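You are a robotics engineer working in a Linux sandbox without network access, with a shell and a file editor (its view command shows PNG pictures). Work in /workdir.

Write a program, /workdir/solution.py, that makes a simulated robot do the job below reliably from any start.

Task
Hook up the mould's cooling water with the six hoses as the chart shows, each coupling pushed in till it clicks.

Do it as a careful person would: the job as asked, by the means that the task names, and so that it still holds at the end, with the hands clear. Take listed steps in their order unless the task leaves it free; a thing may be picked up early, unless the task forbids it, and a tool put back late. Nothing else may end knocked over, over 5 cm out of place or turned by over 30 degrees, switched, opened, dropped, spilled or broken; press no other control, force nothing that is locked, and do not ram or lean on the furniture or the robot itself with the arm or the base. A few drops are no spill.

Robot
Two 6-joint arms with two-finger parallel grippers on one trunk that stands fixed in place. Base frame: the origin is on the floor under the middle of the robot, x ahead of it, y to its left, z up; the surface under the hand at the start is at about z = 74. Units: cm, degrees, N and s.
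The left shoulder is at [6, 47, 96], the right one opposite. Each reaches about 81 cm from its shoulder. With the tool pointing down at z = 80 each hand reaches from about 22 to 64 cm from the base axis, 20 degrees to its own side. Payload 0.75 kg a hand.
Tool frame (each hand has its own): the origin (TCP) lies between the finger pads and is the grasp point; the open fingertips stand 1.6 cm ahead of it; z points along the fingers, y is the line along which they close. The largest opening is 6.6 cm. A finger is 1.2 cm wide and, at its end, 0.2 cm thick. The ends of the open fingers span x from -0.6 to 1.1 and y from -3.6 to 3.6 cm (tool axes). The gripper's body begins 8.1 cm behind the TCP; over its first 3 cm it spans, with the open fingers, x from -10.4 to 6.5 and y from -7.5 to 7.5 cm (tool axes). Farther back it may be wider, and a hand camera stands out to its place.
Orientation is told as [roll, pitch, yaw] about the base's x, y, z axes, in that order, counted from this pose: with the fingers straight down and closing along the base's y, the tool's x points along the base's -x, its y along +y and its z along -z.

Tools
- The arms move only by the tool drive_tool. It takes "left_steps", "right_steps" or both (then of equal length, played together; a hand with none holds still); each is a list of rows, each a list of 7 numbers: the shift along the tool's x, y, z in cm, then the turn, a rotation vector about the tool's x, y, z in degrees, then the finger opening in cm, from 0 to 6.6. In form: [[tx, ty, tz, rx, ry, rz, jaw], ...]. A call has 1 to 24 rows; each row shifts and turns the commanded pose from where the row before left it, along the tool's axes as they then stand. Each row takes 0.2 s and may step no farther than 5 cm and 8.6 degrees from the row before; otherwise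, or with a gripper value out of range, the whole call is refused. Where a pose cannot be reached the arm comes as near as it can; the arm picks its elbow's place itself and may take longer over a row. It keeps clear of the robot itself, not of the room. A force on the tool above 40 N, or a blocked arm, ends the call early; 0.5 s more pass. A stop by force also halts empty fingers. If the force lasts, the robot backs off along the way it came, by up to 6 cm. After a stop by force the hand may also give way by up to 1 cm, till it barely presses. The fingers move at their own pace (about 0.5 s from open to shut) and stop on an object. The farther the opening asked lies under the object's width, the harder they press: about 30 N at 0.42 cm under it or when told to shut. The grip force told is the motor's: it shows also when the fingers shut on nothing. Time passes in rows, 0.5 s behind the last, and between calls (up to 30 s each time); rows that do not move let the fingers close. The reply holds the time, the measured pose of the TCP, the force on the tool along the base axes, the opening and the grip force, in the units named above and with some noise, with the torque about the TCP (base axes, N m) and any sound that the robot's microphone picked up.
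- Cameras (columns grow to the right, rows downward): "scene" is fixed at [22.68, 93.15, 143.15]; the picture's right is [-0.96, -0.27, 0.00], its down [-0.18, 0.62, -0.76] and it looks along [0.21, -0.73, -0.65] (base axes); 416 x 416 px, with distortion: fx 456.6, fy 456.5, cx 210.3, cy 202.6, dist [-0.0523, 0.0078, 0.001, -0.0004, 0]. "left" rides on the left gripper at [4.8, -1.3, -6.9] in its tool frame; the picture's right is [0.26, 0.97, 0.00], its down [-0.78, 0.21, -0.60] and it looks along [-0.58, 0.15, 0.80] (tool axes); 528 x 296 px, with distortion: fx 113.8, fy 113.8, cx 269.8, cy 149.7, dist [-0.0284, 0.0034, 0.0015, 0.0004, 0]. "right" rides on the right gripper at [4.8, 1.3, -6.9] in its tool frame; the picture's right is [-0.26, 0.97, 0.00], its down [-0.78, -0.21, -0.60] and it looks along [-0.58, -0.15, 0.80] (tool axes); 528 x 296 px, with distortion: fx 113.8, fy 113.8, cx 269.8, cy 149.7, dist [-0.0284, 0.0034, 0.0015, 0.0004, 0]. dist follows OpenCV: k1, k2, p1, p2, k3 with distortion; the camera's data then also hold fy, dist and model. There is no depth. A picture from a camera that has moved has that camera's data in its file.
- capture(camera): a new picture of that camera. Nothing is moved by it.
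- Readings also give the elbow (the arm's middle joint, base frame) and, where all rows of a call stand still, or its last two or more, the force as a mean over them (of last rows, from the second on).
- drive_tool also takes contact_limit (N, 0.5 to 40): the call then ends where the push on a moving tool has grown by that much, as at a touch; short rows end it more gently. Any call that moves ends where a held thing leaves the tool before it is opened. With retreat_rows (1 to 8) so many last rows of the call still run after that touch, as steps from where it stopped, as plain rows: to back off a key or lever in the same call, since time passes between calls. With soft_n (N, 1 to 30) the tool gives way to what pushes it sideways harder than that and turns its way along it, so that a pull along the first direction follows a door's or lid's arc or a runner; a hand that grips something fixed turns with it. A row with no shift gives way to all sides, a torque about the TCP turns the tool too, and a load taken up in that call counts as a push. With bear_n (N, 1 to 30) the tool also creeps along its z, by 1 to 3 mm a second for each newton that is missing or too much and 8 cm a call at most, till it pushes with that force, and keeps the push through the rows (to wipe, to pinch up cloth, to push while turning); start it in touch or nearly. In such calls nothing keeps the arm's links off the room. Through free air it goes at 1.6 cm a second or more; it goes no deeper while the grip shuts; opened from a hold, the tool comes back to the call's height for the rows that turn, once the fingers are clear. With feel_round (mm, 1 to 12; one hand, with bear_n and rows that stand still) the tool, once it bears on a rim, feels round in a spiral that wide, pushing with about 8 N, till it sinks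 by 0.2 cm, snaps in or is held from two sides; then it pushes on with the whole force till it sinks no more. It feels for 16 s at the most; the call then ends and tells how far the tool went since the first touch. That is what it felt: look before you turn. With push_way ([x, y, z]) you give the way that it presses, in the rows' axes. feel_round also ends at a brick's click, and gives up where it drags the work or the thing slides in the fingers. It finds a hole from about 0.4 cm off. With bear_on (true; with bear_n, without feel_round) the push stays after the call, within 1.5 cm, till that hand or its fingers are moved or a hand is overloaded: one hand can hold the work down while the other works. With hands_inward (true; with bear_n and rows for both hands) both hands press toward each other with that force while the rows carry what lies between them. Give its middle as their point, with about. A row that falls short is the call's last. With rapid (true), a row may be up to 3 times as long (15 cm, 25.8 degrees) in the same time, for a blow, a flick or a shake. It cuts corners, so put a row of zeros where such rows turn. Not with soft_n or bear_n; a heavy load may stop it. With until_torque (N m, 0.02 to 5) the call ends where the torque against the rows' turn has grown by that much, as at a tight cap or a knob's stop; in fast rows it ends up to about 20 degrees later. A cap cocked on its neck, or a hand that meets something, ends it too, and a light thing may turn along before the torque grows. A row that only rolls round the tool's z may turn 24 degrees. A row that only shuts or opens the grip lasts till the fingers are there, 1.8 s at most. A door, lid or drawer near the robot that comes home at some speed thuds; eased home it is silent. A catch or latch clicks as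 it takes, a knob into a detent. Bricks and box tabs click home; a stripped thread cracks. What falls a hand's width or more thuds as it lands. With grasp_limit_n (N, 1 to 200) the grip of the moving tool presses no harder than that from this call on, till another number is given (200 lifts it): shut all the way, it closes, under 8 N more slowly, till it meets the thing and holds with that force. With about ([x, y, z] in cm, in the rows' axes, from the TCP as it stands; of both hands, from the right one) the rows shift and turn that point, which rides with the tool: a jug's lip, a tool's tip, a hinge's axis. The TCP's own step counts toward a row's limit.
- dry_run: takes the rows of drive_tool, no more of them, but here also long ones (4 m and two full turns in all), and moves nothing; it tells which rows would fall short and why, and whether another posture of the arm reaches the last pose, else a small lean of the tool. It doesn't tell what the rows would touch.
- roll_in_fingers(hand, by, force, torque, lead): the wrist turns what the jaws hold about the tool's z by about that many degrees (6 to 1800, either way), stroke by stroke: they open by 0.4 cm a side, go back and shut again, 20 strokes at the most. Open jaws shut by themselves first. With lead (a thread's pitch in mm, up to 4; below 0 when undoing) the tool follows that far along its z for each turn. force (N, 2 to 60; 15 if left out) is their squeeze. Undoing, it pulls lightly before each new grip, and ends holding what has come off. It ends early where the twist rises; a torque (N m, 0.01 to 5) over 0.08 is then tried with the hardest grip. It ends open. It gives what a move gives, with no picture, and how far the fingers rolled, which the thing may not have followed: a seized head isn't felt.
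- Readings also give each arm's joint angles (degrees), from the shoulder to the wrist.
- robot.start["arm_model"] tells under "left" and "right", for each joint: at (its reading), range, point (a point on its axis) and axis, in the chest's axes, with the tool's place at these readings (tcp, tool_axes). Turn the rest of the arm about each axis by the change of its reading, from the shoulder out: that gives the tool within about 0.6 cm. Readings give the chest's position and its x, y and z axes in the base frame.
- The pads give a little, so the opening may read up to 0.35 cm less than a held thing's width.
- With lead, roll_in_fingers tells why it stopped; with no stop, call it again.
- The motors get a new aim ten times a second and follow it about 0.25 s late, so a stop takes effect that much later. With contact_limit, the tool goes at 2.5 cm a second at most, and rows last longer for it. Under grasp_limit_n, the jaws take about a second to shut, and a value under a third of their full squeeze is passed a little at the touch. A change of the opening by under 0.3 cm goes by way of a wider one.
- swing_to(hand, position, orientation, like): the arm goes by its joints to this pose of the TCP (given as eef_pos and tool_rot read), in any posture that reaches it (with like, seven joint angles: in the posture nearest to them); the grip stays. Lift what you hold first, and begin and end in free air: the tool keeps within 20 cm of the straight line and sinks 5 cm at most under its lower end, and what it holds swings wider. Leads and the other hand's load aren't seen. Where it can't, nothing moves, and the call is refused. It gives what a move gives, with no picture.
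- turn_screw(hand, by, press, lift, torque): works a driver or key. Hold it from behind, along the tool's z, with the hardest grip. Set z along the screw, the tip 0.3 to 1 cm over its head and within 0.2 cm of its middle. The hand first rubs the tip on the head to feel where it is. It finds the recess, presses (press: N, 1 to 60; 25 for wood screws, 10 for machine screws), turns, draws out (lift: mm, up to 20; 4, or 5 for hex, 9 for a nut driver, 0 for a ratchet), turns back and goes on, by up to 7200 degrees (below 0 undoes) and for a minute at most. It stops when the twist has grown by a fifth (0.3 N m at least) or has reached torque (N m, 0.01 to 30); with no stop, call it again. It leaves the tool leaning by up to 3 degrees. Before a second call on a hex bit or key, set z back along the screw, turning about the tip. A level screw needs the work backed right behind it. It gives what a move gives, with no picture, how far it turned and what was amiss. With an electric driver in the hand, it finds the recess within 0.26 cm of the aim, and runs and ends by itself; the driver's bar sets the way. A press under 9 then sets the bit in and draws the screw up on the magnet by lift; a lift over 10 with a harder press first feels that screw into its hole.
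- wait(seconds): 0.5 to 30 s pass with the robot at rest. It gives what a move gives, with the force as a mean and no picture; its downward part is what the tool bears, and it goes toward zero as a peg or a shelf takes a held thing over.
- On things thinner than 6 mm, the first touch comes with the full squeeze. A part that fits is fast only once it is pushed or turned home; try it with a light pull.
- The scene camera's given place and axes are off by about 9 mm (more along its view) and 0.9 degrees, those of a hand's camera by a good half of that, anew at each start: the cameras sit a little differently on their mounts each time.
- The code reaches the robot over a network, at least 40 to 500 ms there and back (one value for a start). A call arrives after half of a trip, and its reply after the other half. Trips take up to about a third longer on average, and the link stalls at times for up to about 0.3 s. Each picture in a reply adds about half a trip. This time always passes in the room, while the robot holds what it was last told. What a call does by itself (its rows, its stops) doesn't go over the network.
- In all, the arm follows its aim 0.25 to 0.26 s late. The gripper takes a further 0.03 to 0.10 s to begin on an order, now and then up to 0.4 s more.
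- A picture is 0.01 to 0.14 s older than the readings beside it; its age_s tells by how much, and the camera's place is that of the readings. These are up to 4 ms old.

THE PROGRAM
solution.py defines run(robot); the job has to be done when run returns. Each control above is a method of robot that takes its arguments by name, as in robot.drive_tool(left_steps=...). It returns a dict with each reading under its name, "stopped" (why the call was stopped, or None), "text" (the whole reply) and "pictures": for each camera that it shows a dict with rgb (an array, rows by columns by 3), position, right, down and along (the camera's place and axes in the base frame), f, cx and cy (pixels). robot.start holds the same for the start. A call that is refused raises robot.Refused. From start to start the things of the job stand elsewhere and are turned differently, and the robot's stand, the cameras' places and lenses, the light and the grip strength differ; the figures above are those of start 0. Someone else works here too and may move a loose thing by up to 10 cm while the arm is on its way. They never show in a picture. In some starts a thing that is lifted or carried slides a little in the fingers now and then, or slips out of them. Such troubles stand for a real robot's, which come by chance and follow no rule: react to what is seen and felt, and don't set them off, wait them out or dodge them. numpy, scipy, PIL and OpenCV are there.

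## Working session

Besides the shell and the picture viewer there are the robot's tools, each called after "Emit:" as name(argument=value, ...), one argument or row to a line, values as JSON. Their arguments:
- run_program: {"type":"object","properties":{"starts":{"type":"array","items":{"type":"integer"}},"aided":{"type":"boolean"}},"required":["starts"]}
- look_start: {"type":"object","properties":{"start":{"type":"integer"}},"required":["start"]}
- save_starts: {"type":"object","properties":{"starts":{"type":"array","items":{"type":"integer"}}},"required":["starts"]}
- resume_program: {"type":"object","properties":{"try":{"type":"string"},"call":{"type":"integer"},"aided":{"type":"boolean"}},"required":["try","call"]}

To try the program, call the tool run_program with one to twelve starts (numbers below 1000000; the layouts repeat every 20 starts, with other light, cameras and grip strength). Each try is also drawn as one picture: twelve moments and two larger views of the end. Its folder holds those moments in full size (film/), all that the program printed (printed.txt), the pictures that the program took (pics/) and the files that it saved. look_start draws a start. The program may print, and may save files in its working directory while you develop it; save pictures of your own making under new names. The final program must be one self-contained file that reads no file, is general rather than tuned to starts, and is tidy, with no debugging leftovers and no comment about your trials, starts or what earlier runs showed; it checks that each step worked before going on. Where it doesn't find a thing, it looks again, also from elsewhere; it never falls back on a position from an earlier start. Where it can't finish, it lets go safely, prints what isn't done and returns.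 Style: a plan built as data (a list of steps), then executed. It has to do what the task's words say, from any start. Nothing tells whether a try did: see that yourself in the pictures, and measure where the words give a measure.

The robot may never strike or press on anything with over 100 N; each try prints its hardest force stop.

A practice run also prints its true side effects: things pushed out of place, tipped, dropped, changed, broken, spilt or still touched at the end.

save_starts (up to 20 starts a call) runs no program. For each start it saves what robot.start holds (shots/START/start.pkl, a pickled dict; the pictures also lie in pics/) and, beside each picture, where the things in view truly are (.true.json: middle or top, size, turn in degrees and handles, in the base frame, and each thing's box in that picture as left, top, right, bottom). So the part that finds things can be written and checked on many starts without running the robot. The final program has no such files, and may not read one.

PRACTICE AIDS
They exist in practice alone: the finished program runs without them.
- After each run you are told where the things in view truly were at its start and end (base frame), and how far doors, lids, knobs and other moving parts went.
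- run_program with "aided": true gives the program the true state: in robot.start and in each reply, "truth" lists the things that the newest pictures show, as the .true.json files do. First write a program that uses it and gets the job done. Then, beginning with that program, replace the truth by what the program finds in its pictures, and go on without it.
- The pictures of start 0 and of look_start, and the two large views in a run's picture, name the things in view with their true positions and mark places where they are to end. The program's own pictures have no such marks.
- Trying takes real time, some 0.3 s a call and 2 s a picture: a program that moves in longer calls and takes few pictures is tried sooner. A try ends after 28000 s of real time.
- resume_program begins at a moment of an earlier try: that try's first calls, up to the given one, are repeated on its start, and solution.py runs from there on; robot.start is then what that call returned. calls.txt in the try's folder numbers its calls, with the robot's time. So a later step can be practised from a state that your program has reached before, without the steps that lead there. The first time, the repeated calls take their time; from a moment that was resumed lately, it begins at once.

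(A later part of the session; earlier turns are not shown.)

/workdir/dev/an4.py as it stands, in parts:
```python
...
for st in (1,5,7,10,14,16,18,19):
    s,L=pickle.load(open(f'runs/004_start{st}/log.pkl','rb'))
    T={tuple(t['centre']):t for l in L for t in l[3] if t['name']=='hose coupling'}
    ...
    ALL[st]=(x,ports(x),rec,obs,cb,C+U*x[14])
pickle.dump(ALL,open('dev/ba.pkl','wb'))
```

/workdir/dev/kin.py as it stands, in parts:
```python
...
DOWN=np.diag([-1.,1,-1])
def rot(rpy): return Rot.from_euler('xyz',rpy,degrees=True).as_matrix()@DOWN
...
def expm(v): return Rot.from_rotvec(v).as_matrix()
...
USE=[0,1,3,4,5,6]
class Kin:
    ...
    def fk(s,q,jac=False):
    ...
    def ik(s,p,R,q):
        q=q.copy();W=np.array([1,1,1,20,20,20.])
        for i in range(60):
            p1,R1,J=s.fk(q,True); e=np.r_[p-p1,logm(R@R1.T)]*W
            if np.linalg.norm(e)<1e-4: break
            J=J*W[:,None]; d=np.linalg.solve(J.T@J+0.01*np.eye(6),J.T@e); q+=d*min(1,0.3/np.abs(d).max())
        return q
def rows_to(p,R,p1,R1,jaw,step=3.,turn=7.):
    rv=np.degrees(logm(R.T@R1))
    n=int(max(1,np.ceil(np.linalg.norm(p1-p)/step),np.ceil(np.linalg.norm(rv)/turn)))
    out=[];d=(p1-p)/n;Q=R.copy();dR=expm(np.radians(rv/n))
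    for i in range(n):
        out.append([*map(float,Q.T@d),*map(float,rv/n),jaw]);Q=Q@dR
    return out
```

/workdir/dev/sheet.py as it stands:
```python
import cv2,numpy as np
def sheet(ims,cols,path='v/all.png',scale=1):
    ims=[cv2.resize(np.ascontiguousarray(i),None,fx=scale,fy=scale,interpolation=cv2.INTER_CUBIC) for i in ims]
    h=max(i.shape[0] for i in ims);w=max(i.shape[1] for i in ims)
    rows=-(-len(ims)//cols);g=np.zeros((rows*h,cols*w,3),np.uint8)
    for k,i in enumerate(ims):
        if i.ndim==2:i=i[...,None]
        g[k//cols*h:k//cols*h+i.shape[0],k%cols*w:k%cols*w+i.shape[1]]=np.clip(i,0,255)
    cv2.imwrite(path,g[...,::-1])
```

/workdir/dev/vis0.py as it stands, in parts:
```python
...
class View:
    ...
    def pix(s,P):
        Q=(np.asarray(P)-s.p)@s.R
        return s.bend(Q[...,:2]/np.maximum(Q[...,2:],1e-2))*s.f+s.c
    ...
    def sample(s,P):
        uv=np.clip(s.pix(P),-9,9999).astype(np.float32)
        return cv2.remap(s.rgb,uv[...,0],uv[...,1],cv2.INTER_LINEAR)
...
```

```bash
cd /workdir; cat > dev/arm0.py <<'EOF'
import pickle,time
np.set_printoptions(precision=2,suppress=True,linewidth=200)
LOG=[]
class Arm:
    def __init__(s,robot,side):
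        s.robot=robot;s.side=side;s.K=Kin(robot.start,side);s.E=np.eye(3);s.d=np.zeros(3)
        s.read(robot.start);s.cp,s.cR=s.K.p0.copy(),s.K.R0.copy();s.cq=s.K.q0.copy();s.jaw=6.6
        s.hi=np.radians([.25,.6,.6,.4,.3,.3]);s.lo=-np.radians([.25,1.7,.6,.4,.5,.3])
    def read(s,r):
        s.r=r;s.p=np.array(r[s.side+'_eef_pos']);s.R=rot(r[s.side+'_tool_rot'])
        s.q=s.K.ik(s.p,s.R,np.radians(r[s.side+'_joint angles'])[USE]);s.F=np.array(r[s.side+'_wrist_force'])
    def pose(s): return s.p+s.d,s.R@s.E
    def drive(s,q,hold=2,step=3.,**kw):
        p,R=s.K.fk(q);rows=rows_to(s.cp,s.cR,p,R,s.jaw,step,7)+[[0,0,0,0,0,0,s.jaw]]*hold
        q0=s.q
        for i in range(0,len(rows),24):
            r=s.robot.drive_tool(**{s.side+'_steps':rows[i:i+24]},**kw)
        s.cp,s.cR,s.cq=p,R,q;s.read(r);LOG.append(('move',s.side,q,q0,s.q,r))
        if r['stopped']: print('STOP',r['stopped'])
        ex=[l for l in r['text'].split('\n') if not l.startswith(('t:','left','right','chest'))]
        if ex: print('EXTRA',ex)
    def go(s,p,R,n=1,tol=.08,step=3.,hold=3):
        qt=s.K.ik(p-s.d,R@s.E.T,s.q)
        for i in range(n):
            dq=qt-s.q;q0=s.q
            mv=np.abs(dq)>np.radians([.05,.06,.07,.15,.15,.4])
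            s.drive(np.where(mv,qt+np.where(dq>0,s.hi,s.lo),s.cq),step=step,hold=hold)
            e=s.cq-s.q;m=s.q-q0
            s.hi=np.where(mv&(dq>0),s.hi+np.where(m>.002,.5,1)*(e-s.hi),s.hi);s.lo=np.where(mv&(dq<0),s.lo+np.where(m<-.002,.5,1)*(e-s.lo),s.lo)
            err=p-s.pose()[0]
            if np.linalg.norm(err)<tol: break
        if n>1: print('  go',i+1,err)
    def grip(s,w): s.jaw=w;s.drive(s.cq,3)
    def cap(s,tag,cam=None):
        c=s.robot.capture(camera=cam or s.side);LOG.append(('pic',cam or s.side,tag,c['pictures'][cam or s.side],s.r,c.get('truth')));return c
def tool(yaw,pitch,roll=0): return (Rot.from_euler('ZXY',[yaw,roll,-pitch],degrees=True)).as_matrix()@DOWN
def near(r,p):
    t=min([t for t in r['truth'] if t['name']=='hose coupling'],key=lambda t:np.linalg.norm(np.array(t['centre'])-p))
    return np.array(t['centre']),t['yaw']+90,t['tilt']
EOF
cat dev/kin.py dev/arm0.py > solution.py; cat >> solution.py <<'EOF'
def run(robot):
    try: main(robot)
    finally: pickle.dump((robot.start,LOG),open('log.pkl','wb'))
def main(robot):
    A=Arm(robot,'left');B=Arm(robot,'right')
    print(robot.dry_run(left_steps=[[0,0,1,0,0,0,6.6],[-60,0,0,0,0,0,6.6]])['text'])
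    B.go(np.array([33,-38,102.]),tool(0,0))
    A.E=expm(np.radians([-1.4,-1.5,-.6]));A.d=np.array([.2,.25,-.3])
    c,a,_=near(robot.start,[47.3,16,75]);R=tool(a,20)
    g=c-R[:,2]*.75
    A.go(g+[0,0,12],R,2);A.cap('above')
    A.jaw=4.;A.go(g+[0,0,3],R,3);A.cap('close')
    A.go(g,R,3);A.cap('at');print(A.F)
    A.grip(0);A.cap('shut');print(A.r['left_grip_width'],A.r['left_grip_force'],near(A.r,g),A.pose()[0])
    A.go(g+[0,0,3.3],R,2);A.cap('lift');print(near(A.r,A.p),A.pose()[0])
    P=np.array([53.5,3.2,78.2]);a=-5.5;n=np.array([np.cos(np.radians(a)),np.sin(np.radians(a)),0]);R=tool(a,20,-5)
    g=P-n*6-R[:,2]*.75
    A.go(g,R,4,step=1.5);A.cap('pre');A.cap('pre','scene');print(near(A.r,A.p),P-n*6)
    for k in range(2):
        g=g+(P-n*6-near(A.r,A.p)[0]);A.go(g,R,4)
    A.go(g+n*1.5,R,4);A.cap('pre2')
    for d in np.arange(2,7.1,.4):
        A.drive(A.K.ik(A.cp+n*(.4),A.cR,A.cq),1);print(round(d,1),A.pose()[0]-g,near(A.r,A.p)[0]-P,near(A.r,A.p)[1:],A.F,np.degrees(A.cq-A.q))
        if A.r['stopped']:break
    A.cap('in');A.cap('in','scene')
    print(A.r['text'])
EOF
```

```text
(no output)
```

Emit:
run_program(
  starts=[7],
  aided=true,
)

```text
start 7: the program ran to its end; ended at 49 s after 45 calls; force stops 1, the hardest at 40 N; side effects: cw red hose1 a is still touched; picture: runs/005_start7/film.png
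truly, at the start (base frame, cm): black hose middle [52.2, 34.9, 74.6]; hose coupling middle [59.6, 41.0, 74.9], turned -73.0 degrees; hose coupling middle [61.7, 34.2, 74.9], turned -72.0 degrees; red hose middle [37.1, 14.5, 74.6]; hose coupling middle [47.3, 16.0, 74.9], turned -102.0 degrees; hose coupling middle [45.8, 9.0, 74.9], turned -102.0 degrees; blue hose middle [32.1, -0.5, 74.6]; hose coupling middle [44.6, -0.2, 74.9], turned -106.0 degrees; hose coupling middle [42.6, -7.2, 74.9], turned -106.0 degrees; blue hose middle [34.4, -18.7, 74.6]; hose coupling middle [46.4, -15.3, 74.9], turned -91.0 degrees; hose coupling middle [46.3, -22.5, 74.9], turned -91.0 degrees; red hose middle [27.8, -30.1, 74.6]; hose coupling middle [36.2, -24.2, 74.9], turned -76.0 degrees; hose coupling middle [38.0, -31.2, 74.9], turned -76.0 degrees; black hose middle [34.7, -44.1, 74.6]
truly, at the end (base frame, cm): black hose middle [52.2, 34.9, 74.6]; hose coupling middle [59.6, 41.0, 74.9], turned -73.0 degrees; hose coupling middle [61.7, 34.2, 74.9], turned -72.0 degrees; red hose middle [41.8, 1.0, 75.7]; hose coupling middle [51.3, 3.4, 77.3], turned -98.0 degrees; hose coupling middle [51.1, -1.2, 75.3], turned -80.0 degrees; blue hose middle [32.3, -0.7, 74.6]; hose coupling middle [44.7, -1.4, 74.9], turned -109.0 degrees; hose coupling middle [42.6, -7.2, 74.9], turned -105.0 degrees; blue hose middle [34.4, -18.7, 74.6]; hose coupling middle [46.4, -15.3, 74.9], turned -91.0 degrees; hose coupling middle [46.3, -22.5, 74.9], turned -91.0 degrees; red hose middle [27.8, -30.1, 74.6]; hose coupling middle [36.2, -24.2, 74.9], turned -76.0 degrees; hose coupling middle [38.0, -31.2, 74.9], turned -76.0 degrees; black hose middle [34.7, -44.1, 74.6]
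0.13] [-4.1  0.4 -0.1] (-6.0, 91) [-9.5  9.5  0.5] [-0.26  0.75 -0.84  0.09  0.26 -0.43]
2.4 [ 2.26 -0.16 -0.18] [-3.7  0.4 -0.1] (-6.0, 91) [-9.4 10.4  1. ] [-0.23  0.85 -1.15  0.07  0.49 -0.32]
2.8 [ 2.63 -0.24 -0.17] [-3.4  0.3 -0.1] (-6.0, 91) [-9.5 10.3  0.2] [-0.3   0.8  -1.02  0.17  0.33 -0.45]
3.2 [ 3.06 -0.29 -0.1 ] [-2.9  0.3 -0.1] (-6.0, 91) [-9.6 11.   2.1] [-0.26  0.86 -1.01  0.06  0.34 -0.32]
3.6 [ 3.26 -0.38 -0.22] [-2.8  0.2 -0.2] (-5.0, 93) [-14.7  14.1   2.9] [-0.43  0.68 -0.8  -0.01 -0.17 -0.66]
4.0 [ 3.57 -0.39 -0.38] [-2.5  0.2 -0.3] (-5.0, 96) [-16.8  15.1   2.6] [-0.43  0.55 -0.78 -0.17 -0.33 -0.61]
4.4 [ 3.68 -0.43 -0.62] [-2.4  0.2 -0.5] (-5.0, 100) [-19.2  17.6   2.9] [-0.61  0.6  -1.3  -0.17 -0.24 -0.78]
4.8 [ 3.84 -0.46 -0.79] [-2.3  0.1 -0.7] (-6.0, 104) [-22.   19.1   3.4] [-0.69  0.48 -1.26 -0.47 -0.73 -0.76]
5.2 [ 4.11 -0.51 -0.94] [-2.3  0.1 -0.7] (-7.0, 106) [-23.9  19.7   3.3] [-0.76  0.43 -1.42 -0.53 -0.74 -0.75]
5.6 [ 4.39 -0.53 -1.03] [-2.3  0.1 -0.8] (-7.0, 107) [-26.8  22.2   3.5] [-0.81  0.49 -1.66 -0.56 -0.77 -0.82]
STOP stopped in row 2 (left hand): the force on the tool passed its limit at 40 N (the readings are from after the stop); the commanded pose is now the measured one
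EXTRA ['stops so far: 1, the hardest at 40 N', 'stopped in row 2 (left hand): the force on the tool passed its limit at 40 N (the readings are from after the stop); the commanded pose is now the measured one']
6.0 [ 4.47 -0.53 -1.1 ] [-2.2  0.1 -0.9] (-8.0, 109) [ 9.  -8.2  5.5] [-0.94  0.69 -2.07 -0.74 -1.18 -1.14]
t: 49.1
left_eef_pos: [51.5, 3.33, 78.1]
left_tool_rot: [-5.3, -15.9, -4.1]
left_wrist_force: [9.0, -8.2, 5.5]
left_moment: [0.18, 0.18, 0.07]
left_grip_width: 1.67
left_grip_force: 22.0
left_joint angles: [45.9, 60.2, 0.0, 46.4, -7.6, 58.3, 44.2]
left_elbow: [26.65, 26.34, 105.56]
right_eef_pos: [32.75, -38.13, 102.21]
right_tool_rot: [1.0, -0.8, 0.0]
right_wrist_force: [-2.2, 0.2, -1.0]
right_moment: [0.0, -0.11, 0.01]
right_grip_width: 6.62
right_grip_force: 0.1
right_joint angles: [17.9, -14.7, 0.0, 113.0, 0.7, 80.6, 17.8]
right_elbow: [4.31, -47.6, 126.49]
left joints allow a turn about the tool's z of: [220.0, -130.0]
chest position: [-0.01, 0.0, 96.01]
chest axes: [[1.0, 0.0, 0.0002], [0.0, 1.0, -0.0001], [-0.0002, 0.0001, 1.0]]
stops so far: 1, the hardest at 40 N
stopped in row 2 (left hand): the force on the tool passed its limit at 40 N (the readings are from after the stop); the commanded pose is now the measured one
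```

```bash
cd /workdir; cat > dev/show.py <<'EOF'
import pickle,sys,glob;sys.path.insert(0,'dev')
from sheet import *
d=sorted(glob.glob('runs/*'))[-1] if len(sys.argv)<2 else sys.argv[1]
s,L=pickle.load(open(d+'/log.pkl','rb'))
ims=[]
for l in L:
    if l[0]=='pic':
        im=l[3]['rgb']
        im=cv2.resize(im[::-1,::-1][70:230,180:340],None,fx=2.6,fy=2.6,interpolation=cv2.INTER_CUBIC) if l[1]!='scene' else im.copy()
        cv2.putText(im,str(l[2]),(3,15),0,.5,(0,255,0));ims.append(im)
sheet(ims,4)
EOF
python3 dev/show.py; head -22 runs/005*/printed.txt
```

```text
left hand would fall short: row 2 (row 2: the arm is stretched; short by 45.8 cm and 0.0 degrees; no clear posture reaches the last pose from here)
  go 1 [0.01 0.02 0.01]
  go 2 [-0.   -0.04 -0.04]
  go 1 [ 0.02 -0.01 -0.01]
[ 0.  -1.   2.5]
1.65 21.6 (array([47.3, 15.6, 74.9]), -13.0, 90) [47.08 16.02 75.59]
  go 2 [0.11 0.06 0.03]
(array([47.1, 15.7, 78.2]), -13.0, 91) [46.94 15.99 78.87]
  go 4 [-0.01  0.04 -0.08]
(array([47.6,  3.5, 78.3]), -6.0, 91) [47.53  3.78 78.2 ]
  go 4 [ 0.05 -0.03  0.  ]
  go 4 [0.1  0.12 0.09]
  go 3 [ 0.06 -0.    0.04]
2.0 [ 1.89 -0.17 -0.13] [-4.1  0.4 -0.1] (-6.0, 91) [-9.5  9.5  0.5] [-0.26  0.75 -0.84  0.09  0.26 -0.43]
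2.4 [ 2.26 -0.16 -0.18] [-3.7  0.4 -0.1] (-6.0, 91) [-9.4 10.4  1. ] [-0.23  0.85 -1.15  0.07  0.49 -0.32]
2.8 [ 2.63 -0.24 -0.17] [-3.4  0.3 -0.1] (-6.0, 91) [-9.5 10.3  0.2] [-0.3   0.8  -1.02  0.17  0.33 -0.45]
3.2 [ 3.06 -0.29 -0.1 ] [-2.9  0.3 -0.1] (-6.0, 91) [-9.6 11.   2.1] [-0.26  0.86 -1.01  0.06  0.34 -0.32]
3.6 [ 3.26 -0.38 -0.22] [-2.8  0.2 -0.2] (-5.0, 93) [-14.7  14.1   2.9] [-0.43  0.68 -0.8  -0.01 -0.17 -0.66]
4.0 [ 3.57 -0.39 -0.38] [-2.5  0.2 -0.3] (-5.0, 96) [-16.8  15.1   2.6] [-0.43  0.55 -0.78 -0.17 -0.33 -0.61]
4.4 [ 3.68 -0.43 -0.62] [-2.4  0.2 -0.5] (-5.0, 100) [-19.2  17.6   2.9] [-0.61  0.6  -1.3  -0.17 -0.24 -0.78]
4.8 [ 3.84 -0.46 -0.79] [-2.3  0.1 -0.7] (-6.0, 104) [-22.   19.1   3.4] [-0.69  0.48 -1.26 -0.47 -0.73 -0.76]
5.2 [ 4.11 -0.51 -0.94] [-2.3  0.1 -0.7] (-7.0, 106) [-23.9  19.7   3.3] [-0.76  0.43 -1.42 -0.53 -0.74 -0.75]
```

View /workdir/v/all.png

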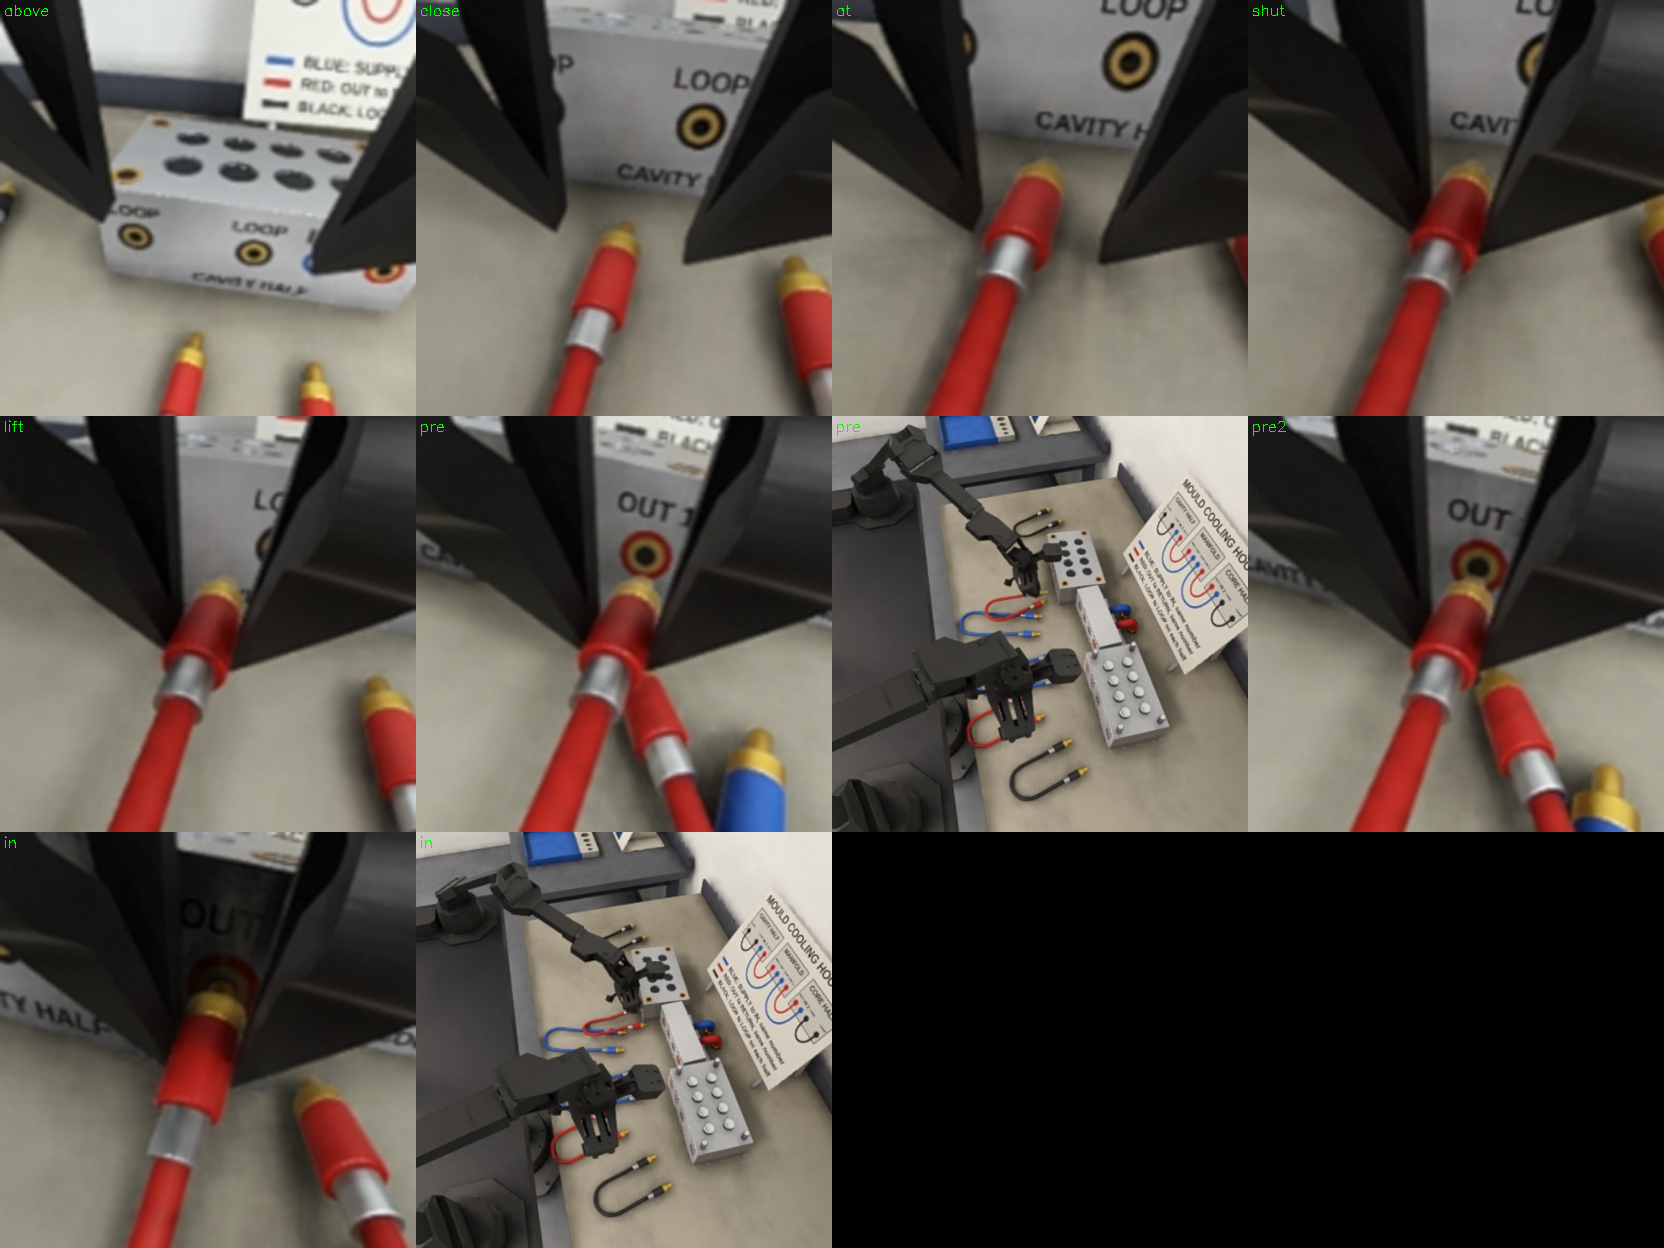

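```bash
cd /workdir; cat > dev/an5.py <<'EOF'
import pickle,sys,glob,time,copy,itertools
sys.path.insert(0,'dev')
from vis0 import *
from sheet import *
np.set_printoptions(precision=2,suppress=True,linewidth=200)
s,L=pickle.load(open('runs/005_start7/log.pkl','rb'));K=Kin(s,'left')
M=[l for l in L if l[0]=='move'][-11:]
F0=np.mean([np.r_[np.array(l[5]['left_wrist_force'])/100,l[5]['left_moment']] for l in M[:3]],0);e0=np.mean([l[2]-l[4] for l in M[:3]],0)
for l in M[3:-1]:
    W=np.r_[np.array(l[5]['left_wrist_force'])/100,l[5]['left_moment']]-F0
    print(W*100,K.fk(l[4],True)[2].T@W,np.degrees(l[2]-l[4]-e0))
ALL=pickle.load(open('dev/ba.pkl','rb'));c=[]
for st in ALL:
    s,L=pickle.load(open(f'runs/004_start{st}/log.pkl','rb'))
    for l,r in zip(L,ALL[st][2]):
        if r[8]<6: continue
        v=View(l[2]);v.p,v.R=r[6:8]
        for t in l[3]:
            if t['name']!='hose coupling' or t['tilt']!=90: continue
            a=np.radians(t['yaw']+90);u=np.array([np.cos(a),np.sin(a),0]);C=np.array(t['centre']);d=C-v.p
            w=np.cross(d,u);w/=np.linalg.norm(w)
            uv=v.pix([C-5*u,C+4*u])
            if (uv<3).any() or (uv>[525,135]).any(): continue
            y,x=np.mgrid[-60:60,-240:180]/40
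            im=(v.sample(C+x[...,None]*u+y[...,None]*w)*255).astype(np.uint8).copy()
            im[:8,::40]=(0,255,0);im[-8:,::40]=(0,255,0);im[20::40,:8]=(0,255,0);im[:20,240]=(0,255,0)
            c.append((abs(d@u)/np.linalg.norm(d)-np.linalg.norm(uv[0]-uv[1])/200,st,im))
c=[k for k in c if k[1] in(7,10,14,19)];c.sort(key=lambda k:k[0])
for k in c: cv2.putText(k[2],str(k[1]),(10,110),0,.5,(0,0,0))
sheet([k[2] for k in c[:15]],3)
EOF
python3 dev/an5.py
```

```text
[-0.13  0.93  1.53 -2.    4.33 -3.33] [-0.32 -0.8  -0.28 -0.08  0.07 -0.02] [ 0.    0.06 -0.01 -0.06 -0.02  0.08]
[-5.23  4.03  2.33 -0.   -6.67  5.67] [ 0.43 -0.38  1.08  0.14  1.05  0.04] [-0.16 -0.12  0.21 -0.12 -0.53 -0.27]
[-7.33  5.03  2.03  2.    1.33 14.67] [0.8  0.25 1.86 0.37 1.55 0.13] [-0.16 -0.26  0.22 -0.28 -0.69 -0.21]
[-9.73  7.53  2.33  6.   -0.67 13.67] [0.74 0.7  2.77 0.35 2.22 0.11] [-0.35 -0.2  -0.29 -0.29 -0.6  -0.39]
[-12.53   9.03   2.83   4.     7.33  15.67] [1.25 0.98 3.47 0.59 2.81 0.15] [-0.43 -0.32 -0.25 -0.59 -1.09 -0.36]
[-14.43   9.63   2.73   1.     7.33  16.67] [1.78 1.35 3.93 0.77 3.12 0.16] [-0.5  -0.37 -0.42 -0.64 -1.1  -0.35]
[-17.33  12.13   2.93   3.     8.33  15.67] [1.9  1.94 4.9  0.83 3.87 0.15] [-0.55 -0.32 -0.66 -0.67 -1.13 -0.43]
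```

View /workdir/v/all.png

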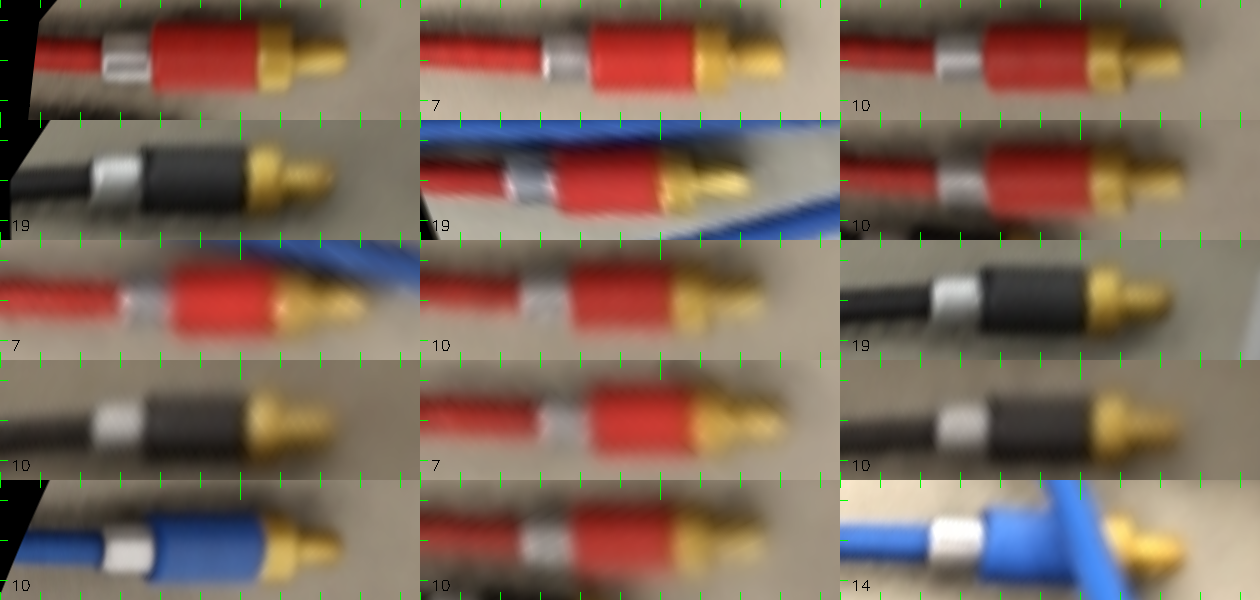

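```bash
cd /workdir; grep -n capture runs/005_start7/calls.txt | tr '\n' ';'; cat dev/kin.py dev/arm0.py > solution.py; cat >> solution.py <<'EOF'
def run(robot):
    try: main(robot)
    finally: pickle.dump((robot.start,LOG),open('log.pkl','wb'))
def main(robot):
    print('arm_model' in robot.start)
    s,L=pickle.load(open('../005_start7/log.pkl','rb'))
    i=[k for k,l in enumerate(L) if l[0]=='pic' and l[2]=='pre2'][0]-1
    class Fake: start=s
    A=Arm(Fake,'left');A.robot=robot;A.cq=L[i][2];A.cp,A.cR=A.K.fk(A.cq);A.read(L[i][5]);A.jaw=0.
    A.E=expm(np.radians([-1.4,-1.5,-.6]));A.d=np.array([.2,.25,-.3])
    P=np.array([53.5,3.2,78.2]);a=-5.5;n=np.array([np.cos(np.radians(a)),np.sin(np.radians(a)),0]);R=tool(a,20,-5)
    B=np.array([n,np.cross([0,0,1],n),[0,0,1]])
    g=A.pose()[0]+n*1.5
    t0=time.time()
    def show(tag):
        c=near(A.r,A.p);print(tag,B@(A.pose()[0]-g),B@(c[0]-P),c[1:],B@A.F,A.r['t'],round(time.time()-t0))
    for dy,dz in[(0,-.3),(0,.3),(.3,0),(-.3,0),(0,0)]:
        A.go(g+B.T@[-.4,dy,dz],R,3,hold=1);show((dy,dz))
        for d in(0,.3,.6): A.go(g+B.T@[d,dy,dz],R,1,hold=0);show('  %.1f'%d)
        if dy or dz:
            A.hi=np.radians([.25,.8,.6,.4,.3,.3]);A.lo=-np.radians([.25,1.7,.8,.4,.5,.3])
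            A.go(g+B.T@[-.9,dy,dz],R,1,hold=0)
    for d in(.8,1,1.2,1.4,1.5,1.6,1.7,1.8):
        A.go(g+B.T@[d,dy,dz],R,1,hold=0);show('  %.1f'%d)
        if A.r['stopped']:break
    A.cap('in')
EOF
```

```text
4:4 5.7 s capture;7:7 8.9 s capture;9:9 10.6 s capture;11:11 12.3 s capture;14:14 15.4 s capture;19:19 22.8 s capture;20:20 22.9 s capture;32:32 38.3 s capture;44:44 49.1 s capture;45:45 49.2 s capture;
```

Emit:
resume_program(
  try="005_start7",
  call=31,
  aided=true,
)

```text
start 7: the program ran to its end; ended at 73 s after 41 calls; force stops 0; side effects: cw red hose1 a is still touched; picture: runs/006_start7/film.png
truly, at the start (base frame, cm): black hose middle [52.2, 34.9, 74.6]; hose coupling middle [59.6, 41.0, 74.9], turned -73.0 degrees; hose coupling middle [61.7, 34.2, 74.9], turned -72.0 degrees; red hose middle [37.1, 14.5, 74.6]; hose coupling middle [47.3, 16.0, 74.9], turned -102.0 degrees; hose coupling middle [45.8, 9.0, 74.9], turned -102.0 degrees; blue hose middle [32.1, -0.5, 74.6]; hose coupling middle [44.6, -0.2, 74.9], turned -106.0 degrees; hose coupling middle [42.6, -7.2, 74.9], turned -106.0 degrees; blue hose middle [34.4, -18.7, 74.6]; hose coupling middle [46.4, -15.3, 74.9], turned -91.0 degrees; hose coupling middle [46.3, -22.5, 74.9], turned -91.0 degrees; red hose middle [27.8, -30.1, 74.6]; hose coupling middle [36.2, -24.2, 74.9], turned -76.0 degrees; hose coupling middle [38.0, -31.2, 74.9], turned -76.0 degrees; black hose middle [34.7, -44.1, 74.6]
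truly, at the end (base frame, cm): black hose middle [52.2, 34.9, 74.6]; hose coupling middle [59.6, 41.0, 74.9], turned -73.0 degrees; hose coupling middle [61.7, 34.2, 74.9], turned -72.0 degrees; red hose middle [41.5, 1.0, 76.0]; hose coupling middle [51.5, 3.4, 78.1], turned -95.0 degrees; hose coupling middle [50.4, -4.3, 74.9], turned -100.0 degrees; blue hose middle [32.3, -0.6, 74.6]; hose coupling middle [44.7, -1.2, 74.9], turned -109.0 degrees; hose coupling middle [42.6, -7.2, 74.9], turned -105.0 degrees; blue hose middle [34.4, -18.7, 74.6]; hose coupling middle [46.4, -15.3, 74.9], turned -91.0 degrees; hose coupling middle [46.3, -22.5, 74.9], turned -91.0 degrees; red hose middle [27.8, -30.1, 74.6]; hose coupling middle [36.2, -24.2, 74.9], turned -76.0 degrees; hose coupling middle [38.0, -31.2, 74.9], turned -76.0 degrees; black hose middle [34.7, -44.1, 74.6]
.05  2.3 ] 41.1 8
  0.0 [-0.16 -0.05 -0.31] [-3.21 -0.01 -0.3 ] (-6.0, 91) [-10.15   9.47   1.8 ] 41.9 11
  0.3 [ 0.15 -0.07 -0.38] [-2.91 -0.08 -0.4 ] (-6.0, 91) [-11.91  10.     2.1 ] 42.7 14
  0.6 [ 0.18 -0.16 -0.54] [-2.9  -0.18 -0.5 ] (-6.0, 91) [-18.2   11.61   2.9 ] 43.5 16
  go 3 [ 0.16 -0.01  0.36]
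(0, 0.3) [-0.56 -0.01 -0.06] [-3.61 -0.05 -0.1 ] (-6.0, 91) [ 9.98 -7.68 -4.3 ] 47.3 30
  0.0 [-0.11 -0.11  0.3 ] [-3.2  -0.11  0.3 ] (-6.0, 91) [-10.9   8.9   0.6] 48.1 32
  0.3 [ 0.18 -0.12  0.29] [-2.9  -0.18  0.2 ] (-6.0, 91) [-12.73  11.13   1.4 ] 48.9 35
  0.6 [ 0.17 -0.16  0.15] [-2.9  -0.18  0.1 ] (-6.0, 91) [-18.31  10.69   2.8 ] 49.7 37
  go 3 [ 0.11 -0.06  0.25]
(0.3, 0) [-0.52  0.35 -0.25] [-3.65  0.35 -0.3 ] (-6.0, 91) [ 6.35 -5.42 -4.6 ] 53.4 47
  0.0 [-0.05  0.29  0.01] [-3.14  0.3   0.  ] (-6.0, 92) [-10.58   8.63   1.5 ] 54.2 49
  0.3 [ 0.19  0.3  -0.05] [-2.94  0.32 -0.1 ] (-6.0, 91) [-13.08   9.59   1.5 ] 55.1 52
  0.6 [ 0.51  0.1  -0.06] [-2.62  0.05 -0.1 ] (-6.0, 92) [-11.79   6.6    1.4 ] 56.0 54
  go 1 [ 0.03 -0.07 -0.01]
(-0.3, 0) [-0.43 -0.23  0.01] [-3.49 -0.24  0.1 ] (-6.0, 99) [-8.58  8.82  1.1 ] 57.9 60
  0.0 [-0.04 -0.29 -0.05] [-3.09 -0.3   0.  ] (-6.0, 98) [-10.23   9.26   1.3 ] 58.7 63
  0.3 [ 0.18 -0.34 -0.13] [-2.88 -0.38 -0.1 ] (-6.0, 99) [-16.58  10.46   1.7 ] 59.5 66
  0.6 [ 0.24 -0.4  -0.3 ] [-2.88 -0.38 -0.2 ] (-5.0, 101) [-18.67  12.37   2.2 ] 60.2 69
  go 3 [ 0.19 -0.22  0.38]
(0, 0) [-0.61  0.2  -0.38] [-3.74  0.24 -0.3 ] (-5.0, 101) [-9.69  7.81  1.6 ] 64.1 81
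  0.0 [-0.16 -0.01 -0.18] [-3.31 -0.02 -0.1 ] (-5.0, 101) [-10.79   8.81   2.  ] 64.9 84
  0.3 [ 0.2  -0.01 -0.06] [-2.92  0.02  0.  ] (-5.0, 101) [-10.51   9.03   1.6 ] 65.7 87
  0.6 [ 0.29 -0.14 -0.3 ] [-2.8  -0.17 -0.2 ] (-5.0, 101) [-9.96  6.38  0.8 ] 66.5 90
  0.8 [ 0.3  -0.26 -0.03] [-2.89 -0.28  0.  ] (-4.0, 97) [-8.85  2.16 -4.1 ] 67.5 94
  1.0 [ 0.51 -0.26 -0.49] [-2.79 -0.27 -0.4 ] (-3.0, 106) [-22.14  11.83   3.4 ] 68.3 96
  1.2 [ 0.56 -0.1  -0.51] [-2.81 -0.07 -0.5 ] (-4.0, 106) [-21.67  10.17  -0.4 ] 69.0 99
  1.4 [ 1.06 -0.   -0.71] [-2.61 -0.05 -0.7 ] (-3.0, 109) [-29.07  14.98  -1.  ] 69.8 101
  1.5 [ 1.28  0.02 -0.64] [-2.41 -0.03 -0.7 ] (-4.0, 104) [-14.62   0.6   -5.3 ] 70.7 104
  1.6 [ 1.49  0.07 -0.25] [-2.21 -0.01 -0.3 ] (-5.0, 96) [-9.38 -0.7  -6.  ] 71.5 106
  1.7 [ 1.64  0.05 -0.04] [-2.11 -0.    0.  ] (-5.0, 91) [-2.55 -7.98 -6.3 ] 72.3 109
  1.8 [ 1.81  0.06 -0.09] [-2.01  0.01  0.  ] (-6.0, 91) [-24.99  12.26   1.4 ] 73.2 111
```

```bash
cd /workdir; ls runs | tail -1; head -16 runs/006*/printed.txt
```

```text
006_start7
True
  go 3 [ 0.24 -0.18  0.55]
(0, -0.3) [-0.66  0.15 -0.85] [-3.73  0.14 -0.9 ] (-6.0, 91) [ 2.8  -3.05  2.3 ] 41.1 8
  0.0 [-0.16 -0.05 -0.31] [-3.21 -0.01 -0.3 ] (-6.0, 91) [-10.15   9.47   1.8 ] 41.9 11
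  0.3 [ 0.15 -0.07 -0.38] [-2.91 -0.08 -0.4 ] (-6.0, 91) [-11.91  10.     2.1 ] 42.7 14
  0.6 [ 0.18 -0.16 -0.54] [-2.9  -0.18 -0.5 ] (-6.0, 91) [-18.2   11.61   2.9 ] 43.5 16
  go 3 [ 0.16 -0.01  0.36]
(0, 0.3) [-0.56 -0.01 -0.06] [-3.61 -0.05 -0.1 ] (-6.0, 91) [ 9.98 -7.68 -4.3 ] 47.3 30
  0.0 [-0.11 -0.11  0.3 ] [-3.2  -0.11  0.3 ] (-6.0, 91) [-10.9   8.9   0.6] 48.1 32
  0.3 [ 0.18 -0.12  0.29] [-2.9  -0.18  0.2 ] (-6.0, 91) [-12.73  11.13   1.4 ] 48.9 35
  0.6 [ 0.17 -0.16  0.15] [-2.9  -0.18  0.1 ] (-6.0, 91) [-18.31  10.69   2.8 ] 49.7 37
  go 3 [ 0.11 -0.06  0.25]
(0.3, 0) [-0.52  0.35 -0.25] [-3.65  0.35 -0.3 ] (-6.0, 91) [ 6.35 -5.42 -4.6 ] 53.4 47
  0.0 [-0.05  0.29  0.01] [-3.14  0.3   0.  ] (-6.0, 92) [-10.58   8.63   1.5 ] 54.2 49
  0.3 [ 0.19  0.3  -0.05] [-2.94  0.32 -0.1 ] (-6.0, 91) [-13.08   9.59   1.5 ] 55.1 52
  0.6 [ 0.51  0.1  -0.06] [-2.62  0.05 -0.1 ] (-6.0, 92) [-11.79   6.6    1.4 ] 56.0 54
```

```bash
cd /workdir; cat > dev/an6.py <<'EOF'
import pickle,sys,glob
sys.path.insert(0,'dev')
from kin import *
np.set_printoptions(precision=2,suppress=True,linewidth=200)
for f,sl in(('005_start7',slice(1,24)),('006_start7',slice(0,10))):
    s,L=pickle.load(open(f'runs/{f}/log.pkl','rb'))
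    for l in [l for l in L if l[0]=='move'][sl]:
        print(' | '.join('%6.2f %5.2f'%(m,e) for m,e in zip(np.degrees(l[4]-l[3]),np.degrees(l[2]-l[4]))))
EOF
python3 dev/an6.py
python3 - <<'EOF'
s=open('/workdir/solution.py').read()
s=s[:s.index('    for dy,dz in[(0,-.3)')]+'''
    C=np.radians(1/np.array([3.5,4,6.5,1.2,3,.4]))/100
    g=g+B.T@[0,.08,-.03]
    def line(d): return A.K.ik(g+n*d-A.d,R@A.E.T,A.q)
    A.go(g-n*.8,R,1,hold=0);show(-.8)
    for d in(0,.5,.9):
        A.drive(line(d)+A.cq-A.q,0);show(d)
    e=A.cq-A.q;J=A.K.fk(A.q,True)[2]
    for F in(6,12,18,24,30):
        d=(A.pose()[0]-g)@n
        A.drive(line(d+.1)+e+C*(J[:3].T@n)*F,0);show(F)
        if A.r['stopped'] or 'click' in A.r['text']:break
    A.cap('in');print({k:v for k,v in A.r.items() if not k.startswith(('left','right','text','truth'))})
    d=(A.pose()[0]-g)@n
    A.drive(line(d)+e*.5,0);show('relax')
    A.grip(2.6);show('open');A.cap('open')
    A.go(A.pose()[0]+[0,0,4]-n*1,R);A.grip(6.6);show('up');A.cap('up');A.cap('up','scene')
'''
open('/workdir/solution.py','w').write(s)
EOF
```

```text
-12.84 -0.27 |   3.50  0.58 |  17.36  0.61 | -10.09 -0.43 | -38.32 -0.48 | -19.91 -0.25
 -0.00 -0.26 |   9.08  0.78 |   4.10  0.13 |  -3.06 -0.43 | -13.20  0.08 |   4.02  0.32
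 -0.02 -0.24 |   0.22  0.67 |  -0.66 -0.41 |   0.03 -0.46 |   0.98 -0.12 |   0.19  0.12
 -0.02 -0.22 |   3.74  0.66 |   0.13  0.48 |  -1.18 -0.73 |  -3.87 -0.45 |   1.28  0.56
 -0.08 -0.14 |  -0.00  0.66 |   0.12  0.36 |   0.21 -0.94 |  -0.47  0.02 |  -0.25  0.80
  0.14  0.23 |  -4.24 -1.58 |  -0.30 -0.32 |   1.96 -0.51 |   4.52 -0.13 |  -2.17  0.53
  0.08  0.15 |   0.03  0.75 |   0.48  0.14 |  -0.89 -0.59 |  -0.57  0.02 |   1.05  0.18
  8.94  0.25 |  14.44  0.31 | -28.07  0.22 |   1.93 -0.16 |  13.40 -0.74 |  12.86  0.30
 -0.03  0.28 |  -0.09 -1.99 |   0.33  0.58 |   0.36 -0.51 |  -0.57 -0.30 |  -0.33  0.63
  0.06  0.22 |  -0.06 -2.28 |   0.07  0.66 |  -0.70 -0.34 |  -0.02 -0.29 |   0.49  0.14
  0.04  0.18 |  -0.25 -2.33 |  -0.02  0.91 |   0.13  0.01 |   0.15 -0.44 |   0.10  0.04
 -0.36 -0.09 |  -0.69 -2.08 |   1.77  0.45 |   0.11 -0.10 |  -0.98 -0.18 |  -0.14  0.18
  0.14  0.27 |   0.05  0.71 |   0.02 -0.58 |   0.36 -0.46 |  -0.09 -0.09 |  -0.18  0.36
  0.12  0.14 |   0.41  0.47 |  -0.99 -0.07 |  -0.48 -0.40 |   0.31 -0.40 |   0.12  0.24
  0.02 -0.29 |  -0.27 -2.16 |   0.57  0.61 |  -0.37 -0.04 |  -0.05 -0.33 |   0.41 -0.17
 -0.21 -0.20 |  -0.10 -2.07 |  -0.63  0.07 |   0.59 -0.17 |   0.28 -0.61 |  -0.33 -0.07
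  0.02  0.33 |   0.11  0.58 |   0.78  0.26 |  -0.10 -0.07 |  -0.38 -0.17 |  -0.23  0.16
  0.07  0.33 |   0.03  0.54 |  -0.16 -0.35 |   0.46 -0.53 |   0.08 -0.30 |  -0.43  0.59
  0.17  0.16 |   0.11  0.44 |  -0.32 -0.13 |  -0.58 -0.34 |   0.08 -0.38 |   0.58  0.19
 -1.33 -0.18 |   1.72  1.01 |  -3.57 -1.08 |   0.93 -0.14 |   1.33  0.41 |  -1.97 -0.01
  0.23  0.17 |   0.22  1.00 |  -0.46 -1.07 |   0.04 -0.18 |   0.39  0.38 |  -0.02  0.01
 -0.10 -0.27 |   0.18  0.92 |  -0.30 -0.99 |  -0.16 -0.02 |   0.26  0.29 |   0.09 -0.08
 -0.30 -0.26 |   0.83  0.75 |  -1.47 -0.84 |   0.10  0.09 |   0.63  0.26 |  -0.15 -0.43
 -0.91 -0.13 |   1.97  0.73 |  -3.39 -0.77 |   1.40 -0.42 |   1.44  0.13 |  -1.89  0.29
  0.30  0.07 |   0.12  0.67 |  -0.27 -0.59 |  -0.94 -0.29 |  -0.14 -0.53 |   0.79  0.10
 -0.16 -0.22 |   0.06  0.61 |   1.05 -0.36 |   0.14 -0.42 |  -0.72  0.20 |  -0.14  0.24
 -0.20 -0.31 |   0.75  0.57 |  -2.64 -0.35 |   0.38 -0.22 |   1.96 -0.40 |  -0.76  0.22
 -0.21 -0.35 |   0.51  0.56 |  -0.83 -0.47 |   0.15 -0.36 |   0.06 -0.46 |   0.03  0.18
 -0.00 -0.60 |   0.54  0.54 |  -0.82 -0.74 |   0.26 -0.62 |   0.54 -0.29 |  -0.26 -0.16
  0.62  0.37 |  -2.24 -2.15 |   4.93  0.70 |  -0.81 -0.66 |  -2.61 -0.53 |   1.04  0.80
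 -0.37 -0.11 |  -0.31 -1.79 |  -1.76 -0.74 |  -0.55 -0.11 |   1.61  0.09 |   0.69  0.11
  0.18  0.27 |   0.37  0.57 |  -0.37 -0.37 |   1.27 -0.23 |  -0.35 -0.37 |  -1.44  0.19
  0.05  0.21 |  -0.02 -2.07 |   0.70  0.39 |  -0.61 -0.55 |  -0.10 -0.27 |   0.44  0.60
```

Emit:
resume_program(
  try="005_start7",
  call=31,
  aided=true,
)

```text
start 7: the program ran to its end; ended at 52 s after 17 calls; force stops 1, the hardest at 40 N; side effects: none; picture: runs/007_start7/film.png
truly, at the start (base frame, cm): black hose middle [52.2, 34.9, 74.6]; hose coupling middle [59.6, 41.0, 74.9], turned -73.0 degrees; hose coupling middle [61.7, 34.2, 74.9], turned -72.0 degrees; red hose middle [37.1, 14.5, 74.6]; hose coupling middle [47.3, 16.0, 74.9], turned -102.0 degrees; hose coupling middle [45.8, 9.0, 74.9], turned -102.0 degrees; blue hose middle [32.1, -0.5, 74.6]; hose coupling middle [44.6, -0.2, 74.9], turned -106.0 degrees; hose coupling middle [42.6, -7.2, 74.9], turned -106.0 degrees; blue hose middle [34.4, -18.7, 74.6]; hose coupling middle [46.4, -15.3, 74.9], turned -91.0 degrees; hose coupling middle [46.3, -22.5, 74.9], turned -91.0 degrees; red hose middle [27.8, -30.1, 74.6]; hose coupling middle [36.2, -24.2, 74.9], turned -76.0 degrees; hose coupling middle [38.0, -31.2, 74.9], turned -76.0 degrees; black hose middle [34.7, -44.1, 74.6]
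truly, at the end (base frame, cm): black hose middle [52.2, 34.9, 74.6]; hose coupling middle [59.6, 41.0, 74.9], turned -73.0 degrees; hose coupling middle [61.7, 34.2, 74.9], turned -72.0 degrees; red hose middle [41.9, -0.2, 75.5]; hose coupling middle [51.2, 3.2, 77.9], turned -90.0 degrees; hose coupling middle [51.9, -2.9, 74.9], turned -85.0 degrees; blue hose middle [32.3, -0.7, 74.6]; hose coupling middle [44.6, -1.4, 74.9], turned -110.0 degrees; hose coupling middle [42.6, -7.2, 74.9], turned -105.0 degrees; blue hose middle [34.4, -18.7, 74.6]; hose coupling middle [46.4, -15.3, 74.9], turned -91.0 degrees; hose coupling middle [46.3, -22.5, 74.9], turned -91.0 degrees; red hose middle [27.8, -30.1, 74.6]; hose coupling middle [36.2, -24.2, 74.9], turned -76.0 degrees; hose coupling middle [38.0, -31.2, 74.9], turned -76.0 degrees; black hose middle [34.7, -44.1, 74.6]
True
-0.8 [-1.02  0.07  0.02] [-4.13  0.1   0.  ] (-6.0, 90) [-10.04   8.28   1.4 ] 39.0 2
0 [-0.02 -0.09 -0.05] [-3.11  0.   -0.1 ] (-6.0, 91) [-10.62  10.13   1.8 ] 39.8 5
0.5 [ 0.41 -0.02 -0.03] [-2.62  0.05 -0.1 ] (-6.0, 91) [-13.42  11.06   2.8 ] 40.5 7
0.9 [ 0.68 -0.05 -0.11] [-2.42  0.07 -0.1 ] (-6.0, 92) [-16.5   12.78   3.4 ] 41.3 9
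6 [ 0.89 -0.   -0.11] [-2.22  0.09 -0.1 ] (-6.0, 93) [-17.33   9.88   0.3 ] 42.1 11
12 [ 1.09 -0.   -0.12] [-2.01  0.01 -0.1 ] (-6.0, 93) [-23.95  10.85   1.1 ] 42.9 14
18 [1.61 0.03 0.15] [-1.92  0.12  0.  ] (-6.0, 89) [-29.24  11.55   0.9 ] 43.6 16
EXTRA ['heard: snap']
24 [2.06 0.05 0.13] [-1.51  0.06  0.  ] (-6.0, 90) [-33.81  11.01  -1.  ] 44.4 18
STOP stopped in row 1 (left hand): the force on the tool passed its limit at 40 N (the readings are from after the stop); the commanded pose is now the measured one
EXTRA ['stops so far: 1, the hardest at 40 N', 'stopped in row 1 (left hand): the force on the tool passed its limit at 40 N (the readings are from after the stop); the commanded pose is now the measured one']
30 [2.71 0.01 0.34] [-1.51  0.06  0.  ] (-6.0, 91) [ 6.74 -6.38  3.2 ] 45.6 21
{'stopped': 'stopped in row 1 (left hand): the force on the tool passed its limit at 40 N (the readings are from after the stop); the commanded pose is now the measured one', 't': 45.6, 'chest position': [-0.01, 0.01, 96.01], 'chest axes': [[1.0, 0.0, 0.0002], [0.0, 1.0, -0.0001], [-0.0002, 0.0001, 1.0]], 'stops so far': '1, the hardest at 40 N', 'stopped in row 1 (left hand)': 'the force on the tool passed its limit at 40 N (the readings are from after the stop); the commanded pose is now the measured one', 'pictures': {}}
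EXTRA ['stops so far: 1, the hardest at 40 N']
relax [ 2.28 -0.12  0.3 ] [-1.9  -0.08 -0.1 ] (-4.0, 92) [ 1.41 16.61  4.2 ] 46.7 24
EXTRA ['stops so far: 1, the hardest at 40 N']
open [ 0.73 -1.08 -0.61] [-1.88 -0.28 -0.1 ] (1.0, 92) [3.5  7.47 3.2 ] 48.3 27
EXTRA ['stops so far: 1, the hardest at 40 N']
EXTRA ['stops so far: 1, the hardest at 40 N']
up [-3.89 -3.69  2.41] [-8.42 -5.43 -3.3 ] (-20.0, 90) [ 4.21 -3.01 -3.  ] 51.7 36
```

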